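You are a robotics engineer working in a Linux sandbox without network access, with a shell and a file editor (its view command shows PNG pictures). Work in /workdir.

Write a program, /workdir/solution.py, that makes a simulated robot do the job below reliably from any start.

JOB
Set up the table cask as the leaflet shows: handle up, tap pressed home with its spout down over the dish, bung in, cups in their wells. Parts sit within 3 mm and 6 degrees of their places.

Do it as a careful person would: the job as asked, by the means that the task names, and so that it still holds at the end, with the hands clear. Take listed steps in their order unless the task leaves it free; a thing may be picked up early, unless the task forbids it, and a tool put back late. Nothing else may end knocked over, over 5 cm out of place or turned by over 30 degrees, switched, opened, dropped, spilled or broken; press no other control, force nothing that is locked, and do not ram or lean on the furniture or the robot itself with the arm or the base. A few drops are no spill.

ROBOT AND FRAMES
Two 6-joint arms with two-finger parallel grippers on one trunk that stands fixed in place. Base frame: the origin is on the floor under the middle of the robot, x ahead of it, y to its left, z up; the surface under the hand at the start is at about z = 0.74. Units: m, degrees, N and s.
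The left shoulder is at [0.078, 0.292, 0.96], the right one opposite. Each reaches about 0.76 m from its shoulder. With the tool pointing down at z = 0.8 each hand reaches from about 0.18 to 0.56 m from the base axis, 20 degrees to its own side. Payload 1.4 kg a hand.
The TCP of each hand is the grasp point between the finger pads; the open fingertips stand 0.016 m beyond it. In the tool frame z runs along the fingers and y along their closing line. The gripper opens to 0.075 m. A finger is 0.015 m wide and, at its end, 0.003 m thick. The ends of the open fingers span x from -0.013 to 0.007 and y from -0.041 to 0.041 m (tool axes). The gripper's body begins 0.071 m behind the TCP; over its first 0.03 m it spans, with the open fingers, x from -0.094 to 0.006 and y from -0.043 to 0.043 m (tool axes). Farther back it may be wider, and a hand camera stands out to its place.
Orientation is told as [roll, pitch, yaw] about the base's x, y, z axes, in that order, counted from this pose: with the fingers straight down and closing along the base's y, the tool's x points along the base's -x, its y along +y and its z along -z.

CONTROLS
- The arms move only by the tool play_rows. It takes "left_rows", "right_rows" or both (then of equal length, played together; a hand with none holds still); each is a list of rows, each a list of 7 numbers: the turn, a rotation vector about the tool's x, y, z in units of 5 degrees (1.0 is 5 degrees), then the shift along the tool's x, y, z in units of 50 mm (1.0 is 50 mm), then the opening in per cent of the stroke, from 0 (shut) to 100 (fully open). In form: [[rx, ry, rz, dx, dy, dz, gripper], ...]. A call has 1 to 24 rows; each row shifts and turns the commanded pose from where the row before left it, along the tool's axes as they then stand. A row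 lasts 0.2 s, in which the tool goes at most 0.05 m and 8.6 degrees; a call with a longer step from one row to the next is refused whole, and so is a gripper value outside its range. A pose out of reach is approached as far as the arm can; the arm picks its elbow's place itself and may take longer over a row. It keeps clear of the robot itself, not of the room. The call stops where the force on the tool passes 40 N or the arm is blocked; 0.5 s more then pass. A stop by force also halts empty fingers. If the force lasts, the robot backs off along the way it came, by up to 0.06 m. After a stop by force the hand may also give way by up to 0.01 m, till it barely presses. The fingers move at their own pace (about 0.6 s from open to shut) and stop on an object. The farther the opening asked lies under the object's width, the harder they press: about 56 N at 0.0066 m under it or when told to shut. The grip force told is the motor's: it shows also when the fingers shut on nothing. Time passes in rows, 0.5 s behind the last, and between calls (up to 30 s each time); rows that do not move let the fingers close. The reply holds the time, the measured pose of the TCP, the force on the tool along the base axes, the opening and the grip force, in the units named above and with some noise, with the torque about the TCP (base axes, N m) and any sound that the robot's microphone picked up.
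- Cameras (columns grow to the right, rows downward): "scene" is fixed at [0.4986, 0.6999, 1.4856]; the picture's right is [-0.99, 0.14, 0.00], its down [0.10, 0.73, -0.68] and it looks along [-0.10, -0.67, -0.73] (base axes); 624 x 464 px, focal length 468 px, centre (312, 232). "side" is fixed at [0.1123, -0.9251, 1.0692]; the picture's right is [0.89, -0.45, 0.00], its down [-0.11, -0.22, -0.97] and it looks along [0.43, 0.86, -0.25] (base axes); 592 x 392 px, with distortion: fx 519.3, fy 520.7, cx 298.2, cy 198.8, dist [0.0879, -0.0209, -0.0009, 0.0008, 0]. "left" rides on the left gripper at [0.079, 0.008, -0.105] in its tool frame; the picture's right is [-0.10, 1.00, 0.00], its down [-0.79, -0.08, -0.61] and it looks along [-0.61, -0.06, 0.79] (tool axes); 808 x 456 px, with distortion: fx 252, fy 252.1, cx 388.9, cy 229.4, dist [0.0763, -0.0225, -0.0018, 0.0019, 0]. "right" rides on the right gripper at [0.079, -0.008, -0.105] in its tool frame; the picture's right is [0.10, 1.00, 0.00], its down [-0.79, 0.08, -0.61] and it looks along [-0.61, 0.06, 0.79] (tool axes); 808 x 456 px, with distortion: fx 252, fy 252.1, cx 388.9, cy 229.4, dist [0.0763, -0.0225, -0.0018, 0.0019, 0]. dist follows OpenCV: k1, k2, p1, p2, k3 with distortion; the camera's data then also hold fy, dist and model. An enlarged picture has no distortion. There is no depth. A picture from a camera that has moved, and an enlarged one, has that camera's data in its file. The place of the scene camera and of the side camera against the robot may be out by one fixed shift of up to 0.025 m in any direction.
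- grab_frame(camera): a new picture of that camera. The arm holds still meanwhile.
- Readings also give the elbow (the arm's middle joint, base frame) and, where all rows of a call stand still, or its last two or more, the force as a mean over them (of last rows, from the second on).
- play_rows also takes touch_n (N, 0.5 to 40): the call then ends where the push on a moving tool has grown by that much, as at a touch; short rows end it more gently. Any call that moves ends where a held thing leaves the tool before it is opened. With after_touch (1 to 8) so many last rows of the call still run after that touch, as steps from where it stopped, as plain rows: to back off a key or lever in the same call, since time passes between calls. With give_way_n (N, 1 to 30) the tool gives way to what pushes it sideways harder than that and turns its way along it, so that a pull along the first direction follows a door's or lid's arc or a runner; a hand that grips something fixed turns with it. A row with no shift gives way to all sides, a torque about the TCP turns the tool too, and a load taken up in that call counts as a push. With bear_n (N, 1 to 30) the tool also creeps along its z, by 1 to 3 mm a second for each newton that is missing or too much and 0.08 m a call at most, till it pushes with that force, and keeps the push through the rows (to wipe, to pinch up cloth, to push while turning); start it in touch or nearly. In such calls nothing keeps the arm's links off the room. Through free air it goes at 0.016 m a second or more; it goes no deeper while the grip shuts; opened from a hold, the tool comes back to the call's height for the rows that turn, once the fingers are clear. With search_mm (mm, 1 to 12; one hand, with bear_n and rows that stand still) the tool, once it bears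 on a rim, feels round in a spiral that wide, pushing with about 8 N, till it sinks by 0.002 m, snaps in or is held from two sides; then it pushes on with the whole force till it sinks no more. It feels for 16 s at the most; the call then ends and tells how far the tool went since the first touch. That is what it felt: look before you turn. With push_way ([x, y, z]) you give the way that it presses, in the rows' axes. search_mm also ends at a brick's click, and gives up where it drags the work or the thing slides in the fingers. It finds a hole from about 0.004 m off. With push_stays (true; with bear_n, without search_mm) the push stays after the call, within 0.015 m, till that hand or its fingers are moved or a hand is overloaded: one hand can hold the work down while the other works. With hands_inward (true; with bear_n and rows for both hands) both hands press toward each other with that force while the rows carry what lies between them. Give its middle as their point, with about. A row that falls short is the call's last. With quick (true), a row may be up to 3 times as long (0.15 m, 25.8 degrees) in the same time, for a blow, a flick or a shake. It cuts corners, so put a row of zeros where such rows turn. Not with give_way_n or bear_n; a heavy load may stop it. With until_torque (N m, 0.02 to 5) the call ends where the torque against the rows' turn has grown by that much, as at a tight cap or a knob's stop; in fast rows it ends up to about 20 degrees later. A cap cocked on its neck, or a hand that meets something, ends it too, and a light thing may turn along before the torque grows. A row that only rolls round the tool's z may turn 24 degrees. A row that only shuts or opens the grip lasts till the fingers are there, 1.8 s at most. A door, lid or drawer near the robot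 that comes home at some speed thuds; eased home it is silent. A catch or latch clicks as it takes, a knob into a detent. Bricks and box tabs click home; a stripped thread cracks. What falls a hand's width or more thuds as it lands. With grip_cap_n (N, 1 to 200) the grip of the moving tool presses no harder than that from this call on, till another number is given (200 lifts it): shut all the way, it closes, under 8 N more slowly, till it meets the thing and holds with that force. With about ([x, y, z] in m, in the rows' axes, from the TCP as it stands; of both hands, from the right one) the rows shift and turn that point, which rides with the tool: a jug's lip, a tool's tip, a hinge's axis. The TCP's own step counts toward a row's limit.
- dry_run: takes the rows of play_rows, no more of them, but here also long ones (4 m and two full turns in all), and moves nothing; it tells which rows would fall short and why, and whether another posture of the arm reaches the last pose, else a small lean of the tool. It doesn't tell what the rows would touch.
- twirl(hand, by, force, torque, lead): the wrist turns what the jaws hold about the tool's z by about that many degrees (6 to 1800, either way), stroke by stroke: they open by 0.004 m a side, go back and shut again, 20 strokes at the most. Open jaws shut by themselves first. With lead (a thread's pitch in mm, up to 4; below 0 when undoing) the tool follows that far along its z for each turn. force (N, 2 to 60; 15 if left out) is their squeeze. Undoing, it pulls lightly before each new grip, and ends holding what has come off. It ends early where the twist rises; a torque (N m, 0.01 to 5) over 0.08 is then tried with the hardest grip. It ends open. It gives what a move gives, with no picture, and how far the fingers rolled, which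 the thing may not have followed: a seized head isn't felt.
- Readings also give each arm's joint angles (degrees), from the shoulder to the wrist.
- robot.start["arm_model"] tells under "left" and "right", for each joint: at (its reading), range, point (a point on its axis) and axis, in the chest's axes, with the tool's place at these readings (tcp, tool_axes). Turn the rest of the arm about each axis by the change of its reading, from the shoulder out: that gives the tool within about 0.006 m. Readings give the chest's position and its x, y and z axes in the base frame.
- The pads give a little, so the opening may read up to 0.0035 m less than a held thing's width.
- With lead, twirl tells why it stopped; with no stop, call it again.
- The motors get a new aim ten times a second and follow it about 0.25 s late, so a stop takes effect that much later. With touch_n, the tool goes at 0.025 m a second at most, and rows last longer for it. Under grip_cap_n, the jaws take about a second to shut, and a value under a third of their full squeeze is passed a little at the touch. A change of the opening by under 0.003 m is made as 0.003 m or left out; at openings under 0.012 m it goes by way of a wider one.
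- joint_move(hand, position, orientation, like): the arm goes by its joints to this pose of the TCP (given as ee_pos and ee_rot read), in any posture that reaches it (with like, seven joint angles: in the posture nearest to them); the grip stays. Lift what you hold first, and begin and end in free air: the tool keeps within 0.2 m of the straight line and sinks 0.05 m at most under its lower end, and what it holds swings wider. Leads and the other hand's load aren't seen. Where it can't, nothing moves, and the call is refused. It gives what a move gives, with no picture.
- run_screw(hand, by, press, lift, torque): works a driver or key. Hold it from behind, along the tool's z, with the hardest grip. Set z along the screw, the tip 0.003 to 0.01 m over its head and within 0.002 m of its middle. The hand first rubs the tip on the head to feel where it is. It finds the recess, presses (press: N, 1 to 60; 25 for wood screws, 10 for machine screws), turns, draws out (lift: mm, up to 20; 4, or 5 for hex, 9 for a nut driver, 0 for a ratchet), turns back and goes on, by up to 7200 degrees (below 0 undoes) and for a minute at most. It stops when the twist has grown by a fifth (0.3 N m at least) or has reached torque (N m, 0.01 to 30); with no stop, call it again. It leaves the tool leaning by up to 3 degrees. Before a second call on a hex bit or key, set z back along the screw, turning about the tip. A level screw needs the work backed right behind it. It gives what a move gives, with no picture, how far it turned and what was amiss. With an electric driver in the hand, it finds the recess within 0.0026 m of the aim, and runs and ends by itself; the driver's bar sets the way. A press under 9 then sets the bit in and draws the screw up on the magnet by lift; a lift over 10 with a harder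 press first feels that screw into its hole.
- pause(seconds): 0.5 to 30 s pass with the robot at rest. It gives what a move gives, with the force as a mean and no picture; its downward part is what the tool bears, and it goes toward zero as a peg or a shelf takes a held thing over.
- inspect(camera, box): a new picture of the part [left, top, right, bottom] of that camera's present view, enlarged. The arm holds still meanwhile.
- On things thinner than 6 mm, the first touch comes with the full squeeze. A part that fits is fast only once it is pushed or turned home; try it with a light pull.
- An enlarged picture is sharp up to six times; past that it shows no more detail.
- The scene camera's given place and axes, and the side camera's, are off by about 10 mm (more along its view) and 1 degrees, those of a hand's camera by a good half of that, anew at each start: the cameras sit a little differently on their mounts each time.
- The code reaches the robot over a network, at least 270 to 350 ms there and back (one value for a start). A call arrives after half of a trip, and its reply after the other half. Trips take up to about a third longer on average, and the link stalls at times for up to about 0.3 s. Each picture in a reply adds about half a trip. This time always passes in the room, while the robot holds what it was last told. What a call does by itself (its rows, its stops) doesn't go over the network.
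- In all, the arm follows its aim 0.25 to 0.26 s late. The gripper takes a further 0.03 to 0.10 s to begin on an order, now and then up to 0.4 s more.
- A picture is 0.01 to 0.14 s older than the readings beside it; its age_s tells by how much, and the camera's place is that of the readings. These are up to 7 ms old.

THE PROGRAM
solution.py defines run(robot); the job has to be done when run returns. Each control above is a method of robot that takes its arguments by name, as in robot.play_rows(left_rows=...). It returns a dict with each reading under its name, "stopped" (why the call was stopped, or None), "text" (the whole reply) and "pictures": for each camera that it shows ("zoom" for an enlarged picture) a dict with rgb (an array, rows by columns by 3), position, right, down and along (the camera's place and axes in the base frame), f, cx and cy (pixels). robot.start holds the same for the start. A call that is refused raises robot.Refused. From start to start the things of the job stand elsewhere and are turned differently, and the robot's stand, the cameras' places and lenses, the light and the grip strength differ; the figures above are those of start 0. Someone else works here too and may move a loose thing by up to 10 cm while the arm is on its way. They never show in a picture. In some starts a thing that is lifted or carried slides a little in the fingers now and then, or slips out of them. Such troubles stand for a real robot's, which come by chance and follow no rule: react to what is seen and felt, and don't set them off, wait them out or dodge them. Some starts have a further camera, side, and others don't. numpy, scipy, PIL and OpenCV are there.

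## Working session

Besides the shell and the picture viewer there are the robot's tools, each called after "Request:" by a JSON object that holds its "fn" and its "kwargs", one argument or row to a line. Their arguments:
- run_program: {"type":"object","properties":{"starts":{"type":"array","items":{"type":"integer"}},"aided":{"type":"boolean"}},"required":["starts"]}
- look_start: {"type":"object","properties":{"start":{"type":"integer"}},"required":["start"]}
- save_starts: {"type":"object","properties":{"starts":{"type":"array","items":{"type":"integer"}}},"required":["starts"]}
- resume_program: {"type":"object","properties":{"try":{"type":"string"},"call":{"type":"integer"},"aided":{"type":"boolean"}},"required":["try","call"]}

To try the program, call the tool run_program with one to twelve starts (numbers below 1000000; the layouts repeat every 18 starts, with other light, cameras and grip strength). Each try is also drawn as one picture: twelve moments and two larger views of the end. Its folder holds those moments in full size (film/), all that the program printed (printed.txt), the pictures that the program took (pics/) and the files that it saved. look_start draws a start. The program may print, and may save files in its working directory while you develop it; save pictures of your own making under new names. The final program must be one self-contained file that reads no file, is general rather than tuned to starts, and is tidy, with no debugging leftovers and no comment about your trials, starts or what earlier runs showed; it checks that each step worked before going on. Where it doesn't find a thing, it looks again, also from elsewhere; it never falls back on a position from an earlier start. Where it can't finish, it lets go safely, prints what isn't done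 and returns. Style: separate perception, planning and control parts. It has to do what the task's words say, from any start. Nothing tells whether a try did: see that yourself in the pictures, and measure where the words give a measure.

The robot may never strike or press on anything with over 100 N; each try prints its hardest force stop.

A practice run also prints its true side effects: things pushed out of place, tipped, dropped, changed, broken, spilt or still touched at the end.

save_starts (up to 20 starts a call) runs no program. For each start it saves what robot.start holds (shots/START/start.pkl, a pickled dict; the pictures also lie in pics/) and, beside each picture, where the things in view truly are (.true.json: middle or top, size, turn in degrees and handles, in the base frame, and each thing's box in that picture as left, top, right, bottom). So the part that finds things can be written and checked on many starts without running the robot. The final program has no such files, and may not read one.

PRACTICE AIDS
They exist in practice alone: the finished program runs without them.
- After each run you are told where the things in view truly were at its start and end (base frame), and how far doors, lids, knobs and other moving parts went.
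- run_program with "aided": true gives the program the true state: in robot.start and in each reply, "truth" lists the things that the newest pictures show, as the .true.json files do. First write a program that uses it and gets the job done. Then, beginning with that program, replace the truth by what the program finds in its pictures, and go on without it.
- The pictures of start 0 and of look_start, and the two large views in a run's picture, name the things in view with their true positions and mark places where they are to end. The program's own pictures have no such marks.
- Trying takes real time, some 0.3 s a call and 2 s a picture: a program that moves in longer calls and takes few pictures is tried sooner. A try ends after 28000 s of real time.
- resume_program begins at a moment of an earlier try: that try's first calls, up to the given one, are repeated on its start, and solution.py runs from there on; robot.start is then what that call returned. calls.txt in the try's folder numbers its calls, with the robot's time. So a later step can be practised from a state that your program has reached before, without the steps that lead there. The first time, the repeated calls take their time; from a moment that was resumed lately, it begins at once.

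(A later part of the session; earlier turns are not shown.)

```bash
cd /workdir; grep -v "mark 0" runs/020_start2/log.txt | grep -v identify | awk '$1<700' | cut -c1-170 | sed 's/np.float64//; s/array//g' | awk 'NR>1{k=$3 $4 $5 $6 $7; if(k==p)next; p=k}1' | sed -n '1,200p' | tail -n +12 | head -75
```

```text
 139    269   => 0.2 mm 0.1 deg [ 0.1  0.1  0.2  0.1 -0.  -0.1]
 139    269 FILL saddle [ 0.465 -0.001  0.764]
 139    269   plan ('left', '', (6.6), 12, ([-31.,   0.,  41.]), ([ 0.8, -0. , -0.6])) 0s
 153    290   picked 11.4 [-0.2  0.2 -0.1 -0.2 -0.   0.6]
 153    290   plan ('left', '', (2.0), 13, ([-31.,   0.,  41.]), ([ 0.8,  0. , -0.6])) 0s
 164    318     line_up J2 3 rocks 0.08 seen 0.80
 168    326     line_up J2 1 rocks 0.29 seen 0.17
 175    338     pushed [-0.2 -0.1  0.3  0.6 -0.1  0.1] F [2.8, -0.1, -0.2] 
 180    345   => 0.3 mm 0.3 deg [-0.1  0.   0.2  0.3 -0.1  0.1]
 180    345 FILL dish [ 0.4   -0.002  0.753]
 180    345   plan ('left', '', (5.9), 48, ([-4., -4., 27.]), ([ 0.3,  0.3, -0.9])) 1s
 194    369   picked 47.1 [-1.2  0.1 -0.8 -0.  -0.   0.2]
 194    369   plan ('left', '', (2.8), 49, ([-3., -3., 28.]), ([ 0.3,  0.3, -0.9])) 0s
 204    394     line_up J2 2 rocks 0.48 seen 0.57
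 210    405     pushed [-1.2 -0.6  0.7 -0.1  0.1  0.1] F [-0.1, -0.2, -0.8] 
 215    412   => 1.5 mm 0.1 deg [-1.4 -0.6  0.2 -0.1  0.   0.1]
 215    412 FILL cask [ 0.578 -0.001  0.864]
 215    412   plan ('right', 'T', (18.7), 24, ([  3., -10., 152.]), ([-0.2, -0.9, -0.3])) 13s
 225    453     track cask main 0.97 ['right'] [ 1.2  3.9 -0.   0.1 -0.  -0.1]
 232    462     track cask main 0.94 ['scene', 'side', 'right'] [ -6.3 -12.2  -0.7  -3.5   0.9   6.7]
 232    462   picked 21.8 [-1.9  1.1 -0.2  6.6  3.5  1.9]
 232    462   plan ('right', 'T', (9.8), 24, ([  4., -11., 154.]), ([-0.3, -0.9, -0.4])) 2s
 234    474     lag right [ 0.4 -0.2 -0.2 -5.2 -1.4 -0.8] [ 63.  31. 102. -20. -23.  -8.]
 237    474     track cask main 0.95 ['scene', 'side', 'right'] [ -0.3   2.9 -10.4  -0.3   0.6   0.4]
 237    474 TROUBLE the cask has slid in the fingers @ ['fill', 'put_down', 'check_grip']
 241    479 FILL cask [ 0.578 -0.     0.864]
 241    479   plan ('right', 'T', (9.6), 24, ([  4., -12., 157.]), ([-0.3, -0.9, -0.4])) 8s
 242    491 STOPPED stopped in row 8 (right hand): the arm was blocked; the commanded pose is now the measured one
 242    491 TROUBLE stopped in row 8 (right hand): the arm was blocked; the commanded pose is now the measured one @ ['travel', 'follow', 'play']
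 246    493     track cask main 0.96 ['scene', 'side', 'right'] [-3.1 -7.1 -2.3 -2.6  1.3  0.3]
 246    493 FILL cask [ 0.578 -0.     0.864]
 246    493   plan ('right', 'T', (10.9), 24, ([  3., -12., 159.]), ([-0.3, -0.8, -0.4])) 8s
 258    522   put down cask table [-9.5  0.5  0.6 -0.2 -0.  -0.8]
 258    522   plan ('left', '', (4.1), 16, ([ 0., 79., 86.]), ([-0. , -0.2, -1. ])) 2s
 260    537     lag right [ 1.5 -0.1 -5.   4.   2.7  1.4] [-77. -17. 105.  75.  -2.   0.]
 278    578     track cask main 0.87 ['scene', 'side', 'left'] [  4.3  23.1 -19.2  15.1  -0.5   1.9]
 278    578   picked 15.6 [-1.5  0.5 -0.5 -0.6 15.1  2.5]
 278    578   plan ('left', '', (1.8), 18, ([-1., 81., 87.]), ([-0. , -0.4, -0.9])) 1s
 279    584     lag right [ 2.4  0.8 -6.5  3.8  2.6  1.4] [-77. -16. 105.  75.  -2.   0.]
 284    593     track cask main 0.92 ['scene', 'side', 'left'] [ 4.8  2.9 -3.7  2.2 -0.4  3.1]
 284    593 TROUBLE the cask has slid in the fingers @ ['run', 'approach', 'check_grip']
 288    597 FILL cask [ 0.578 -0.     0.864]
 288    597   plan ('left', '', (1.8), 18, ([-0., 82., 87.]), ([-0. , -0.4, -0.9])) 1s
 289    602     lag right [ 2.3  0.7 -6.5  3.8  2.6  1.3] [-77. -16. 105.  75.  -2.   0.]
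 290    605     lag left [ 0.1  0.8 -4.3 -1.2 -2.8 -1. ] [-47.  24.  94.   8. -43. -21.]
 301    630     line_up J2 4 rocks 0.70 seen 1.06
 307    641     pushed [-0.1  0.   0.5 -0.  -0.   0.3] F [-0.5, -1.1, -4.7] 
 312    648   => 0.3 mm 0.3 deg [ 0.  -0.1  0.3 -0.1  0.   0.3]
 312    648 FILL tap [ 0.426 -0.002  0.844]
 312    648   plan ('left', 'AAA', (46.0), 4, ([13., 29., 28.]), ([-0.5, -0.9,  0. ])) 18s
 313    670     lag right [ 2.4 -0.1 -6.7  3.8  2.6  1.2] [-77. -16. 105.  75.  -2.   0.]
 331    710   picked 3.9 [-3.   0.   0.2 -0.2 -1.8 -0.2]
 331    710   plan ('left', 'TA', (32.4), 6, ([15., 27., 28.]), ([-0.4, -0.9, -0. ])) 10s
 332    724     lag right [ 2.5  0.  -6.7  3.8  2.6  1.3] [-77. -16. 105.  75.  -2.   0.]
 344    745   put down tap table [ 0.2  0.  -2.  -0.6  0.2  0.4]
 344    745   plan ('left', 'A', (27.4), 4, ([16., 27., 28.]), ([-0.7, -0.7,  0. ])) 6s
 345    755     lag right [ 2.6  0.6 -6.7  3.9  2.5  1.3] [-77. -16. 105.  75.  -2.   0.]
 359    783   picked 3.9 [-1.4  0.1 -0.5  0.4 -0.3 -0.3]
 359    783   plan ('left', 'TA', (35.9), 6, ([15., 28., 28.]), ([-0.7, -0.7, -0. ])) 13s
 360    798     lag right [ 2.5  0.4 -6.4  3.8  2.5  1.3] [-77. -16. 104.  75.  -2.   0.]
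 370    817   put down tap table [ 0.1 -0.8 -0.3 -0.   0.3 -0.9]
 370    817   plan ('right', 'A', (31.4), 18, ([6., 1., 6.]), ([-0.7, -0.1,  0.7])) 6s
 386    876 TROUBLE the jaws missed the tap @ ['fill', 'pick', 'grasp']
 389    884 FILL tap [ 0.426 -0.002  0.844]
 389    884   plan ('left', 'A', (27.9), 4, ([16., 27., 28.]), ([-0.7, -0.7,  0. ])) 7s
 392    904     lag right [ 1.3 -0.5 -4.7  4.   2.4  1.4] [-77. -17. 105.  75.  -3.   0.]
 397    914     track tap main 0 ['side', 'left'] [ 0.  0. -0.  0.  0.  0.]
 399    914 TROUBLE the tap is not where it was @ ['pick', 'grasp', 'see']
 410    914 FILL tap [ 0.426 -0.002  0.844]
 410    914   plan ('left', 'A', (29.0), 4, ([16., 27., 28.]), ([-0.7, -0.7,  0. ])) 6s
 411    938     lag right [ 2.4  0.7 -6.7  4.   2.9  1.3] [-77. -17. 106.  75.  -2.   0.]
 426    966   picked 3.9 [ 0.5 -0.   0.2 -0.4 -2.4  0.2]
 426    966   plan ('left', 'A', (25.1), 6, ([16., 26., 28.]), ([-0.7, -0.7,  0. ])) 11s
 427    976     lag right [ 2.1  0.6 -6.4  3.9  2.7  1.2] [-76. -17. 106.  75.  -2.   0.]
 431    985   put down tap air [-3.9  5.3 -0.7  0.3 -0.3 -1.6]
```

```bash
cd /workdir; wc -l src/*; ls dev
```

```text
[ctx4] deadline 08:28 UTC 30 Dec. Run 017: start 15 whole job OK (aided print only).
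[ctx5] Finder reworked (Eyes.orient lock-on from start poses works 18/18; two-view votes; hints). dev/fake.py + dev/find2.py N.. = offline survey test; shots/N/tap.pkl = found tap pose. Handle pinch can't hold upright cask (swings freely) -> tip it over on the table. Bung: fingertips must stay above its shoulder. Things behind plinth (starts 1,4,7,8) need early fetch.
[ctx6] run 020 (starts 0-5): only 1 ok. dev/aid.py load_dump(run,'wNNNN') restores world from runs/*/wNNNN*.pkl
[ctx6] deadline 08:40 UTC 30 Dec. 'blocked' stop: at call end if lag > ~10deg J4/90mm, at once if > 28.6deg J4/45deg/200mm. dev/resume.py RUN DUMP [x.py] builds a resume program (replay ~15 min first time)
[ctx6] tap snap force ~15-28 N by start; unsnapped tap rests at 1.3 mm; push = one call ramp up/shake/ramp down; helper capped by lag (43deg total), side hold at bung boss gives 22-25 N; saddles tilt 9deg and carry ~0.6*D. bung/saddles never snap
   119 src/00_head.py
   147 src/05_mesh.py
   140 src/10_shapes.py
   120 src/20_robot.py
   260 src/30_edges.py
   370 src/40_world.py
   149 src/45_eyes.py
   269 src/50_finder.py
   146 src/60_space.py
   185 src/62_grasps.py
    61 src/63_seats.py
   230 src/64_plan.py
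    89 src/66_tow.py
   262 src/70_arm.py
   281 src/74_hands.py
   216 src/80_job.py
  3044 total
aid.py
bundle.py
calib.py
camview.py
dbg.py
e1.py
e2.py
e3.py
e4.py
e5.py
e6.py
ed.py
fake.py
find1.py
find2.py
fingerfit.py
jfit.py
kin0.py
kinfit0.py
kinfit1.py
lag1.py
lag2.py
lag3.py
leaf.py
leaf2.py
load.py
lock1.py
par.json
plantest.py
reach1.py
reach2.py
resume.py
roomfit.py
shapes_p.py
take1.py
tow2.py
x0.py
x1.py
x2.py
x3.py
x4.py
```

```bash
cd /workdir; cat src/80_job.py
```

```text
# ======================================================================================
# The job
# ======================================================================================

LOOKOUTS = [(0.5, 0.25), (0.5, -0.25), (0.62, 0.45), (0.62, -0.45), (0.3, 0.3), (0.3, -0.3), (0.68, 0.1),
            (0.68, -0.1), (0.35, 0.05), (0.45, 0.55), (0.45, -0.55)]
TRIES = 12


class Job:
    def __init__(self, robot):
        self.robot = robot
        self.world = World(robot.start)
        self.eyes = Eyes(robot, self.world)
        self.finder = Finder(self.world, self.eyes)
        self.planner = Planner(self.world)
        self.towing = Towing(self.world, self.planner)
        self.hands = Hands(robot, self.world, self.eyes, self.planner)
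        self.seats = []
        self.homes = {}

    def missing(self):
        return [thing for thing in self.world.things if not thing.known]

    def look_out(self, x, y):
        """Points the nearer free hand at a spot of the table. Gives its camera, or None."""
        point = np.array([x, y, TABLE_Z])
        for limb in sorted(self.world.limbs, key=lambda limb: norm(limb.root[:3, 3] - point)):
            q = None if limb.held else self.planner.viewpoint(limb, point)
            if q is not None:
                self.hands.arms[limb].jaws(STROKE)
                self.hands.travel(limb, q)
                return self.world.hand_cameras[limb]
        return None

    def search(self, spots=()):
        """Looks for all that is missing: from where the cameras are, then from over spots of the table."""
        self.finder.hints = list(spots)
        self.finder.scan(self.world.cameras)
        lookouts = iter(LOOKOUTS)
        for count in range(len(LOOKOUTS)):
            if not self.missing():
                break
            spot = self.finder.hints.pop(0) if self.finder.hints and count % 3 != 2 else next(lookouts)
            camera = self.look_out(*spot)
            if camera:
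                self.finder.scan([camera])
                self.hands.park(camera.limb)
            if count == 1 and self.missing():
                self.finder.scan(self.world.fixed_cameras)
        for base in map(self.world.one, (PLINTH, RACK)):
            if base.known:
                self.homes.setdefault(base, base.T)

    def survey(self):
        for limb, arm in self.hands.arms.items():
            self.eyes.find_mount(limb)
            arm.take_over()
        self.search()

    def find_again(self, thing):
        """Searches for a lost thing; one that is still in the jaws is first set down with care."""
        limb = thing.limb
        if limb and self.hands.arms[limb].holds():
            if self.eyes.track(thing, self.eyes.shots(thing, rim=40 * MM), GREAT_UPSETS):
                return
            move = self.planner.move_aside(thing)
            if move:
                self.hands.put_down(thing, move, by_sight=False)
        spot = thing.middle[:2]
        thing.set_on(None)
        for lost in [thing, *self.world.riders(thing)]:
            lost.known = False
        self.homes.pop(thing, None)
        self.search([spot])
        for seat in self.seats:
            if seat.holds(thing, 3):
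                thing.set_on(seat.base)

    def recover(self, trouble):
        """Gets both hands into free air, and what is known back in step with the room."""
        strayed = [trouble.thing] if isinstance(trouble, Strayed) else []
        for limb, arm in self.hands.arms.items():
            if arm.exit is not None:
                arm.relax()
                if not limb.held:
                    arm.jaws(limb.opening + 2 * JAW_ROOM)
                arm.withdraw(LIFT)
            if limb.held and limb.held not in strayed:
                arm.rest(1)
                if not arm.holds() or limb.held in self.eyes.look(limb.held):
                    strayed.append(limb.held)
        for thing in strayed:
            self.find_again(thing)

    def attempt(self, step, *arguments):
        """Runs a step and tells whether it went through; if not, makes ready for another try."""
        trouble = None
        for _ in range(4):
            try:
                self.recover(trouble) if trouble else step(*arguments)
                return trouble is None
            except (Trouble, self.robot.Refused) as error:
                trouble = error
        return False

    def filler(self, seat):
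        return next((thing for thing in self.world.all(seat.kind) if seat.holds(thing)), None)

    def make_room(self, base):
        """Slides the plinth or the rack a little if its work is out of easy reach."""
        tasks = (self.towing.rack_tasks() if base.kind is RACK else
                 self.towing.plinth_tasks(self.seats, [seat for seat in self.seats if not self.filler(seat)]))
        tow = self.towing.plan(base, self.homes[base], tasks)
        if tow:
            self.empty_hands()
            self.hands.tow(base, *tow)

    def empty_hands(self, but=None):
        for limb in self.world.limbs:
            if limb.held and limb.held is not but:
                move = self.planner.move_aside(limb.held)
                if move is None:
                    raise Trouble(f'no room for the {limb.held.kind.name}')
                self.hands.put_down(limb.held, move)

    def fetch(self, thing):
        """Moves a thing to a handier part of the table."""
        if not thing.limb:
            move = self.planner.move_aside(thing)
            if move is None:
                return
            self.hands.pick(thing, move)
        self.empty_hands()

    def clear_the_way(self):
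        """Fetches what the assembled parts would put out of reach."""
        for _ in range(5):
            things = self.planner.shut_in(self.seats)
            if not things:
                break
            self.attempt(self.fetch, things[0]) or self.attempt(self.empty_hands)

    def choose(self, seat):
        """The thing for a seat: one in a hand or half in the seat, else the handiest spare one."""
        spare = [thing for thing in self.world.all(seat.kind)
                 if thing.known and not any(other.holds(thing, 4) for other in self.seats if other is not seat)]
        return min(spare, default=None, key=lambda thing: (
            not thing.limb, not seat.holds(thing, 8),
            thing.T[0, 3] if seat.kind is SADDLE else norm(thing.middle - seat.T[:3, 3])))

    def fill(self, seat):
        thing, move = self.choose(seat), None
        if thing is None:
            self.search()
            raise Trouble(f'no {seat.kind.name} in sight')
        self.empty_hands(but=thing)
        for _ in range(8):
            move = self.planner.next_move(thing, seat, move)
            if move is None:
                self.make_room(thing.base if thing.base is self.world.one(RACK) else self.world.one(PLINTH))
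                raise Trouble(f'no way to bring the {thing.kind.name}')
            if thing.limb is not move.limb:
                self.hands.pick(thing, move)
            elif move.via:
                self.hands.put_down(thing, move)
            else:
                return (Tapping if seat.kind is TAP else Seating)(self.hands, thing, seat, move).run()

    def review(self):
        """Measures every seated thing once more, with both hands looking down on the plinth."""
        x, y = self.world.one(PLINTH).middle[:2]
        for limb in self.world.limbs:
            self.hands.park(limb)
        self.look_out(x, y)
        for thing in self.world.riders(self.world.one(PLINTH)):
            self.hands.see(thing)

    def assemble(self):
        tries = dict.fromkeys(self.seats, 0)
        for _ in range(3):
            while True:
                seat = next((seat for seat in self.seats if not self.filler(seat) and tries[seat] < TRIES
                             and all(map(self.filler, seat.needs))), None)
                if seat is None:
                    break
                tries[seat] += 1
                self.attempt(self.fill, seat)
            self.attempt(self.empty_hands)
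            if self.attempt(self.review) and all(self.filler(seat) or tries[seat] >= TRIES for seat in self.seats):
                break

    def run(self):
        self.attempt(self.survey) or self.attempt(self.search)
        plinth, rack = self.world.one(PLINTH), self.world.one(RACK)
        if not plinth.known:
            return print('Not done: the plinth is nowhere to be seen.')
        self.seats = leaflet_steps(self.world)
        for base in (plinth, rack):
            if base.known:
                self.attempt(self.make_room, base) or self.attempt(self.make_room, base)
        self.finish()

    def finish(self):
        self.clear_the_way()
        self.assemble()
        for limb in self.world.limbs:
            self.attempt(self.hands.park, limb)
        undone = [seat.kind.name for seat in self.seats if not self.filler(seat)]
        print('Not in place: ' + ', '.join(undone) if undone else 'The cask is set up.')


def run(robot):
    Job(robot).run()
```

```bash
cd /workdir; cat src/74_hands.py
```

```text
# ======================================================================================
# Control: taking, carrying, seating and leaving things
# ======================================================================================

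GRIP_FORCES = {CUP: 30, DISH: 30}
TOW_FORCES = {PLINTH: (200, 4), RACK: (12, 1)}  # grip and pull
STAND_OFF = 9 * MM


class Hands:
    def __init__(self, robot, world, eyes, planner):
        self.world, self.eyes, self.planner = world, eyes, planner
        self.arms = {limb: Arm(robot, world, limb) for limb in world.limbs}

    def travel(self, limb, q):
        load = [apply(inverse(limb.T) @ thing.T, thing.kind.points) for thing in self.world.riders(limb)]
        path = route(Space(self.world, limb), limb.q, q, limb.opening,
                     np.concatenate(load) if load else None, self.planner.rng)
        if path is None:
            raise Trouble('no way there')
        self.arms[limb].follow(path[1:])

    def park(self, limb):
        q = self.planner.park(limb)
        if joint_distance(limb.q, q) > 30 * MM:
            self.travel(limb, q)

    def see(self, thing, **options):
        """Measures a thing. Raises Strayed if it, or a large one near it, is not at its place."""
        for other in self.eyes.look(thing, **options):
            if other in self.eyes.look(other):
                raise Strayed(other)

    def grasp(self, thing, move, force=200):
        """Shuts the jaws on a thing."""
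        limb = move.limb
        arm = self.arms[limb]

        def tool(back):
            return shift(move.take_way * back) @ thing.T @ move.grasp

        arm.jaws(move.opening)
        self.travel(limb, arm.angles_for(tool(BACK_OFF)))
        if thing.base is None:
            thing.loosen(1, 3)
        self.see(thing)
        if not thing.limb and far_apart(move.start, thing.T, 20 * MM, 12 * DEG):
            raise Trouble(f'the {thing.kind.name} has moved')
        arm.exit = move.take_way
        arm.glide(tool(0.4 * BACK_OFF))
        self.see(thing, cameras=[self.world.hand_cameras[limb]])
        arm.glide(tool(0))
        arm.settle(tool(0), 2 * MM)
        arm.jaws(0, force)
        arm.rest()
        if not 0.7 * move.width - 6 * MM < limb.opening < move.width + 4 * MM or limb.opening < 0.8 * MM:
            raise Trouble(f'the jaws missed the {thing.kind.name}')

    def pick(self, thing, move):
        """Takes a thing from where it is, which may be the other hand."""
        limb, giver = move.limb, thing.limb
        arm = self.arms[limb]
        if not giver:
            self.park(self.world.other(limb))
        self.grasp(thing, move, GRIP_FORCES.get(thing.kind, 200))
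        if giver:
            self.arms[giver].jaws(giver.opening + 2 * JAW_ROOM + 2 * MM)
        thing.set_on(limb)
        thing.loosen(1.5, 3)
        arm.gripped = limb.opening
        arm.exit = giver.T[:3, 2] if giver else Z
        if tips_over(thing.kind, thing.T, move.grasp):
            arm.follow(arm.angles_for(tipping(thing.T) @ limb.T), BRISK)
            arm.exit = None
        else:
            arm.withdraw(LIFT)
        if giver:
            self.park(giver)
        self.see(thing)

    def release(self, limb, way, base=None):
        """Opens the hand and draws it back; what it held now rests on base, or on the table."""
        arm, thing = self.arms[limb], limb.held
        if thing:
            thing.set_on(limb if base is None else base)
            thing.loosen(1, 2)
            thing.set_on(base)
        arm.exit = way
        arm.jaws(limb.opening + 2 * JAW_ROOM + 2 * MM)
        arm.withdraw(BACK_OFF)

    def check_grip(self, thing, move):
        self.see(thing, spot=move.goal[:3, 3])
        if far_apart(inverse(move.grasp), thing.place.value, 4 * MM, 7 * DEG):
            raise Trouble(f'the {thing.kind.name} has slid in the fingers')

    def put_down(self, thing, move, by_sight=True):
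        """Leaves a held thing on the table, or holds it out for the other hand."""
        limb = thing.limb
        arm = self.arms[limb]
        moves = shift(Z * LIFT)[None]
        if tips_over(thing.kind, move.goal, move.grasp):
            moves = tipping(move.goal)[::-1]

        def tools(moves):
            return moves @ move.goal @ inverse(thing.place.value)

        self.park(self.world.other(limb))
        self.travel(limb, arm.angles_for(tools(np.eye(4) if move.in_air else moves[0])))
        if move.in_air:
            return self.see(thing)
        if by_sight:
            self.check_grip(thing, move)
        arm.exit = Z
        arm.follow(arm.angles_for(tools(moves)), BRISK)
        arm.glide(tools(at(0, 0, -3)), GENTLE)
        arm.relax()
        self.release(limb, move.leave_way)
        if by_sight:
            self.see(thing)

    def tow(self, base, handle, move):
        """Slides a base over the table by the thing handle, which is the base itself or stands in it."""
        limb = move.limb
        arm = self.arms[limb]
        grip, pull = TOW_FORCES[base.kind]
        self.park(self.world.other(limb))
        self.grasp(handle, move, grip)
        goal = move.goal @ inverse(handle.T) @ base.T
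        held = inverse(limb.T) @ base.T
        for _ in range(3):
            tool = goal @ inverse(base.T) @ limb.T
            arm.glide(tool, GENTLE, pull * unit(tool[:3, 3] - limb.T[:3, 3]))
            arm.relax()
            T = limb.T @ held
            base.put(shift(*T[:2, 3], TABLE_Z) @ spin(Z, yaw_of(T)), (3, 3, 0.5), (0.5, 0.5, 3))
            self.see(base)
            held = inverse(limb.T) @ base.T
            if not far_apart(base.T, goal, 5 * MM, 2.5 * DEG):
                break
        self.release(limb, move.leave_way)
        base.loosen(1, 1)
        self.see(base)


class Seating:
    """Puts the thing that a hand holds into its seat."""

    def __init__(self, hands, thing, seat, move):
        self.hands, self.thing, self.seat, self.move = hands, thing, seat, move
        self.limb = thing.limb
        self.arm = hands.arms[self.limb]
        self.place = inverse(seat.base.T) @ shift(-seat.up * seat.loose) @ move.goal

    def tool(self, height):
        return shift(self.seat.up * height) @ self.seat.base.T @ self.place @ inverse(self.thing.place.value)

    @property
    def tip(self):
        return apply(self.thing.place.value, self.seat.tip)

    @property
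    def height(self):
        return self.seat.height(self.thing)

    def see(self):
        self.hands.see(self.thing, spot=apply(self.seat.T, self.seat.tip))

    def approach(self):
        self.hands.travel(self.limb, self.arm.angles_for(self.tool(LIFT)))
        self.hands.check_grip(self.thing, self.move)
        if far_apart(self.move.goal, self.seat.base.T @ self.place, 20 * MM, 8 * DEG):
            raise Trouble(f'the {self.seat.base.kind.name} has moved')
        self.arm.exit = self.seat.up

    def enter(self):
        """Lines the thing up before the mouth of its seat and leads it a little way in."""
        arm, seat = self.arm, self.seat
        arm.glide(self.tool(seat.depth + STAND_OFF))
        for _ in range(6):
            arm.line_up(self.tool(seat.depth), self.tip, -seat.up, STAND_OFF, seat.slack)
            self.hands.check_grip(self.thing, self.move)
            if arm.line_up(self.tool(seat.depth), self.tip, -seat.up, STAND_OFF, seat.slack, 0) < 1.3 * seat.slack:
                break
        arm.advance(self.tip, -seat.up, self.height - max(seat.depth - 4 * MM, 0))

    def look_after_push(self):
        self.thing.loosen(0.3, 1)
        self.seat.base.loosen(0.5, 0.4)
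        self.see()

    def push_home(self):
        """Presses ever harder while the thing goes in. Tells whether it got far enough."""
        seat, height = self.seat, np.inf
        self.arm.snapped = False
        for force in seat.forces:
            self.arm.press(self.tool(0), self.tip, -force * seat.up)
            self.arm.relax()
            self.look_after_push()
            before, height = height, self.height
            home = height < seat.loose / 2 + 0.6 * MM and not seat.tight
            stuck = height > seat.depth - 1.5 * MM or height > max(before - 0.4 * MM, seat.loose + 2.5 * MM)
            if home or stuck or self.arm.snapped:
                break
        return height < seat.loose + 1.8 * MM

    def run(self):
        self.hands.park(self.hands.world.other(self.limb))
        self.approach()
        for _ in range(4):
            self.enter()
            if self.push_home() or self.seat.tight and self.height < self.seat.depth - 4 * MM:
                self.hands.release(self.limb, self.move.leave_way, self.seat.base)
                return self.hands.see(self.thing)
        raise Trouble(f'the {self.thing.kind.name} does not go in')


class Tapping(Seating):
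    """Presses the tap home while the other hand holds the cask down in its saddles and against it."""

    PAD = np.array([0, 0, 9]) * MM
    MOST_DOWN = 26

    def __init__(self, hands, thing, seat, move):
        super().__init__(hands, thing, seat, move)
        self.helper = hands.arms[hands.world.other(self.limb)]
        self.hold = hands.planner.hold(self.helper.limb, thing)
        self.held_at = None

    def helper_aims(self, force):
        """The helper bears the push, and presses down enough that this doesn't tip the cask."""
        point = apply(self.hold.grasp, self.PAD)
        lever = (point[1] - TAP_SEAT[1, 3]) / (112 * MM - point[2])
        down = min(3 + force * lever, self.MOST_DOWN)
        return self.helper.aims(self.held_at, 0, self.seat.up * min(force, down / lever) - down * Z, self.PAD)

    def push_home(self):
        arm, seat = self.arm, self.seat
        cradle = seat.needs[0]
        swing = 0.5 * np.repeat([0, 1, -1, 1, -1, 0], 2)[:, None] * ROCKING
        arm.snapped = False
        for force in seat.forces:
            q = arm.angles_for(self.tool(max(self.height - 1 * MM, 0)), self.tip)
            with contextlib.suppress(Blocked):
                arm.play(arm.aims(q, 0, -force * seat.up, self.tip) + swing,
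                         self.helper, [self.helper_aims(force)] * len(swing))
            if arm.snapped:
                break
            self.look_after_push()
            if cradle.errors(seat.base)[0] > 12 * MM or force > 10 and self.height > seat.depth - 1.5 * MM:
                break
        arm.play(np.linspace(self.limb.aim, arm.aims(self.limb.q), 8),
                 self.helper, np.linspace(self.helper.limb.aim, self.helper_aims(0), 8))
        self.look_after_push()
        return self.height < 1.8 * MM

    def run(self):
        hands, cask = self.hands, self.seat.base
        if self.hold is None:
            raise Trouble('no way to hold the cask')
        hands.park(self.limb)
        hands.grasp(cask, self.hold)
        cask.loosen(1, 1)
        hands.see(cask)
        self.held_at = self.helper.limb.q
        self.helper.play([self.helper_aims(0)] * 2)
        self.approach()
        for _ in range(3):
            self.enter()
            if self.push_home():
                break
        else:
            raise Trouble('the tap does not go in')
        hands.release(self.limb, self.move.leave_way, cask)
        self.helper.relax()
        hands.release(self.helper.limb, self.hold.leave_way)
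        cask.loosen(1, 1)
        hands.see(cask)
        hands.see(self.thing)
```

```bash
cd /workdir; cat src/70_arm.py
```

```text
# ======================================================================================
# Control: moving a soft arm along true joint angles
# ======================================================================================

FRICTION = np.array([0.35, 0.5, 0.7, 0.8, 0.55, 0.55]) * DEG
FRICTION_PER_LOAD = np.array([0, 0.08, 0, 0, 0, 0]) * DEG
ROCKING = np.array([0.95, 2.4, -1.9, 1.7, 1.3, 1.2]) * DEG
SCATTER = np.array([0.1, 0.17, 0.2, 0.13, 0.06, 0.08]) * DEG
EXTRA_DELAY = np.array([0, 0, 0, 0.1, 0.1, 0.1])
ROW_TIME = 0.2
FAST, BRISK, SLOW, GENTLE = 0.16, 0.08, 0.04, 0.03
EVERY_JOINT = np.ones(6, bool)
NO_FORCE = np.zeros(3)


class Trouble(Exception):
    """Something did not go as planned; the step can be tried again."""


class Blocked(Trouble):
    """The arm has stopped against something."""


class Strayed(Trouble):
    def __init__(self, thing):
        super().__init__(f'the {thing.kind.name} is not where it was')
        self.thing = thing


class Arm:
    """Commands for one arm.

    droop is how far its joints would hang off their aims without friction. exit is the way back to
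    free air while the hand is at work among things. gripped is the opening at which the jaws
    took hold. snapped tells that a part was heard to go home.
    """

    def __init__(self, robot, world, limb):
        self.robot, self.world, self.limb = robot, world, limb
        self.droop = np.array([0, 0.2, 0.15, 0, 0, 0]) * DEG
        self.friction = FRICTION.copy()
        self.grip = 100.0
        self.gripped = 0.0
        self.exit = None
        self.snapped = False

    def note(self, reply):
        for limb in self.world.limbs:
            limb.note(reply)
        self.snapped |= 'snap' in reply['text']

    def told_tool(self, aims):
        return self.limb.root @ link_frames(aims)[..., 6, :, :]

    def take_over(self):
        """Gives the arm its present place as an absolute aim, from which the rows then count."""
        self.limb.aim = self.limb.reading
        tool = self.told_tool(self.limb.aim)
        angles = Rotation.from_matrix(tool[:3, :3] * [-1, 1, -1]).as_euler('xyz', degrees=True)
        self.note(self.robot.joint_move(hand=self.limb.name, position=tool[:3, 3].tolist(),
                                        orientation=angles.tolist()))

    def rows(self, aims):
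        """The rows that lead from the present aim through these."""
        tools = self.told_tool(np.r_[[self.limb.aim], aims])
        moves = pose_twist(inverse(tools[:-1]) @ tools[1:])
        return np.c_[moves[:, 3:] / (5 * DEG), moves[:, :3] / (50 * MM), np.full(len(moves), self.grip)]

    def play(self, aims, partner=None, partner_aims=None, **options):
        """Leads the motors through these aims, a row each. Raises Trouble if the arm is stopped.

        The other arm, if given as partner, goes through aims of its own in the same rows.
        """
        arms = [self, partner] if partner else [self]
        paths = np.clip([aims, partner_aims] if partner else [aims], JOINT_LOW - 2 * DEG, JOINT_HIGH + 2 * DEG)
        steps = [np.array([arm.limb.aim for arm in arms])]
        for step in np.swapaxes(paths, 0, 1):
            for count in itertools.count(2):
                parts = np.linspace(steps[-1], step, count)
                moves = pose_twist(inverse(self.told_tool(parts[:-1])) @ self.told_tool(parts[1:]))
                if norm(moves[..., :3]).max() < 48 * MM and norm(moves[..., 3:]).max() < 8.3 * DEG:
                    break
            steps += list(parts[1:])
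        for first in range(1, len(steps), 24):
            part = dict(zip(arms, np.swapaxes(steps[first:first + 24], 0, 1)))
            rows = {arm.limb.name + '_rows': arm.rows(part[arm]).tolist() for arm in arms}
            reply = self.robot.play_rows(**rows, **options)
            for arm in arms:
                arm.limb.aim = arm.limb.read(reply) if reply['stopped'] else part[arm][-1]
            self.note(reply)
            if reply['stopped']:
                raise (Blocked if 'blocked' in reply['stopped'] else Trouble)(reply['stopped'])

    def rest(self, seconds=0.6):
        self.note(self.robot.pause(seconds=seconds))

    def jaws(self, opening, force=200):
        self.grip = float(np.clip(100 * opening / STROKE, 0, 100))
        self.play([self.limb.aim] * 3, grip_cap_n=force)

    def holds(self):
        """Whether the jaws still have what they took."""
        return self.limb.opening > max(0.35 * self.gripped, 0.6 * MM)

    def aims(self, q, ways=0, force=NO_FORCE, point=np.zeros(3)):
        """Aims that bring the joints to the true angles q, each moving the way given by ways.

        With force, the point of the hand (in the tool's frame) also presses with it.
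        """
        limb = self.limb
        frames = link_frames(q)

        def torques_of(force, point):
            return joint_torques(frames, frames[..., 6, :3, :3] @ point + frames[..., 6, :3, 3], force)

        weight = own_weight(frames)
        load = np.zeros(6)
        if limb.held:
            load = torques_of(limb.held.kind.mass * GRAVITY, apply(limb.held.place.value, limb.held.kind.middle))
        lead = (ways * (self.friction + FRICTION_PER_LOAD * abs(weight + load)) - self.droop
                + (torques_of(force, point) - load) / STIFFNESS)
        return q - limb.error(weight - STIFFNESS * lead) + lead

    def follow(self, path, speed=FAST, force=NO_FORCE):
        """Goes from where the arm is through the true joint angles of path, pushing with force."""
        path = np.r_[[self.limb.q], path]
        lengths = np.maximum(joint_distance(path[1:], path[:-1]),
                             norm(np.diff(path[:, 3:], axis=0)) * 0.27)
        total = np.r_[0, np.cumsum(lengths)]
        if total[-1] < 0.2 * MM:
            return
        count = 1 + int(total[-1] / (speed * ROW_TIME))
        paces = np.r_[0.5, np.ones(count), 0.6, 0.3] if speed > SLOW else np.ones(count)
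        marks = np.r_[0, np.cumsum(paces)] / paces.sum() * total[-1]
        q = np.stack([np.interp(marks, total, column) for column in path.T], -1)
        steps = np.diff(q, axis=0)
        ways, way = [], np.zeros(6)
        for step in steps:
            way = np.clip(way + step / (0.12 * DEG), -1, 1)
            ways.append(way)
        ahead = np.r_[steps[1:], np.zeros((1, 6))] * EXTRA_DELAY / ROW_TIME
        aims = self.aims(q[1:], np.array(ways), force) + ahead
        self.play(np.r_[aims, aims[-1:], aims[-1:]])
        if abs(self.limb.aim - self.limb.reading).max() > 15 * DEG:
            self.take_over()
            raise Trouble('the arm did not follow')
        if speed == SLOW:
            beyond = np.clip(self.limb.q - q[-1], -0.6 * DEG, 0.6 * DEG) * (abs(q[-1] - q[0]) > 1.2 * DEG)
            self.droop += 0.25 * beyond
            self.friction -= 0.25 * beyond * way

    def angles_for(self, tools, point=np.zeros(3)):
        q = self.limb.reach(tools, point)
        if np.any(self.limb.margin(q) < -1 * DEG):
            raise Trouble('out of reach')
        return q

    def glide(self, tool, speed=SLOW, force=NO_FORCE):
        """Goes the straight way to a pose of the tool."""
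        start = self.limb.T
        move = pose_twist(inverse(start) @ tool)
        shares = np.linspace(0, 1, 3 + int(norm(move[:3]) / (10 * MM)))[1:, None]
        self.follow(self.angles_for(start @ pose(turn(shares * move[3:]), shares * move[:3])), speed, force)

    def withdraw(self, distance):
        """Goes back along exit, as far as the arm can."""
        way, self.exit = self.exit, None
        for share in (1, 0.7, 0.4):
            tool = shift(way * distance * share) @ self.limb.T
            if self.limb.margin(self.limb.reach(tool)) > 0:
                return self.glide(tool)

    def relax(self):
        """Stays in place with no push left in the motors."""
        self.play([self.aims(self.limb.q)] * 2)

    def rock(self, q, joints=EVERY_JOINT):
        """Rocks some joints about q with a dying swing, which friction can't stop far from q."""
        limb = self.limb
        middle = self.aims(np.where(joints, q, limb.q))
        swing = np.repeat(np.r_[np.linspace(1, 0.37, 10) * (-1) ** np.arange(10), 0], 2)
        self.play(middle + swing[:, None] * ROCKING * joints)
        self.droop += 0.5 * np.clip(limb.q - q, -0.6 * DEG, 0.6 * DEG) * joints

    def levers(self, point):
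        """How a point of the hand and the hand's turn change with each joint."""
        frames = self.limb.frames()
        return jacobian(frames, apply(frames[6], point))

    def settle(self, tool, tolerance):
        """Rocks those joints into place that keep the tool from this pose."""
        for _ in range(3):
            q = self.angles_for(tool)
            if norm(tool[:3, 3] - self.limb.T[:3, 3]) > tolerance:
                off = abs(q - self.limb.q) * norm(self.levers(np.zeros(3))[:3].T)
                self.rock(q, off > min(0.4 * tolerance, 0.9 * off.max()))

    def lead_joint(self, point, way):
        """The joint that, turning alone, takes a point of the hand most nearly along way."""
        levers = self.levers(point)[:3].T
        return int(np.argmax(abs(unit(levers) @ way) * (norm(levers) > 0.1) - [0, 0, 0, 0.1, 0.1, 1]))

    def line_up(self, tool, point, way, gap, tolerance, tries=10):
        """Stands gap short of a pose, so that one joint alone can take a point of the hand there.

        Gives how far the point would miss its place.
        """
        limb = self.limb
        tool = limb.frames(self.angles_for(tool, point))[6]
        lead = self.lead_joint(point, way)
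        others = np.arange(6) != lead
        for attempt in range(tries + 1):
            J = self.levers(point)
            drive = J[:, lead] / (J[:3, lead] @ way)
            miss = np.r_[apply(tool, point) - apply(limb.T, point),
                         turn_vector(tool[:3, :3] @ limb.T[:3, :3].T)]
            ahead = miss[:3] @ way
            miss -= drive * ahead
            J = J - np.outer(drive, way @ J[:3])
            placed = 0.6 * gap < ahead < 2 * gap and norm(miss[3:]) < 1.3 * DEG
            if placed and norm(miss[:3]) < tolerance or attempt == tries:
                return norm(miss[:3])
            if not placed or norm(miss[:3]) > 5 * MM:
                q = self.angles_for(tool)
                q[lead] -= gap / (self.levers(point)[:3, lead] @ way)
                self.rock(q, others if 0.6 * gap < ahead < 2 * gap else EVERY_JOINT)
                continue
            options = []
            for count in (1, 2, 3):
                for joints in map(list, itertools.combinations(np.flatnonzero(others), count)):
                    scale = np.r_[np.ones(3), np.full(3, tolerance / (1.5 * DEG))]
                    A, b = J[:, joints] * scale[:, None], miss * scale
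                    step = np.linalg.lstsq(A, b, rcond=None)[0]
                    options.append((np.sum((A @ step - b) ** 2) + np.sum((A * SCATTER[joints]) ** 2), joints, step))
            _, joints, step = min(options, key=lambda option: option[0])
            q = limb.q
            q[joints] += step
            self.rock(q, np.isin(np.arange(6), joints))

    def advance(self, point, way, distance):
        """Takes a point of the hand along way by turning one joint, while friction holds the rest."""
        limb = self.limb
        lead = self.lead_joint(point, way)
        step = np.eye(6)[lead] * distance / (self.levers(point)[:3, lead] @ way)
        shares = np.r_[np.linspace(0, 1, 3 + int(distance / (5 * MM))), 1, 1]
        goal = limb.q + step
        self.play(self.aims(limb.q + shares[:, None] * step, np.sign(step)))
        for _ in range(3):
            if (goal - limb.q)[lead] / step[lead] * distance > 2 * MM:
                self.play([limb.aim + np.sign(step) * 0.3 * DEG] * 2)

    def press(self, tool, point, force, shake=0.6):
        """Goes to a pose while a point of the hand presses with a force; shaking overcomes friction."""
        start, q = self.limb.q, self.angles_for(tool, point)
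        shares = np.minimum(np.arange(1, 21) / 10, 1)[:, None]
        swing = np.resize([1, 1, -1, -1], (2, 21))[:, :20]
        swing = np.stack([np.roll(swing[0], k) for k in (1, 0, 0, 0, 1, 1)], 1)
        aims = self.aims(start + shares * (q - start), 0, shares * force, point)
        with contextlib.suppress(Blocked):
            self.play(np.r_[aims + shake * swing * ROCKING, aims[-1:]])
```

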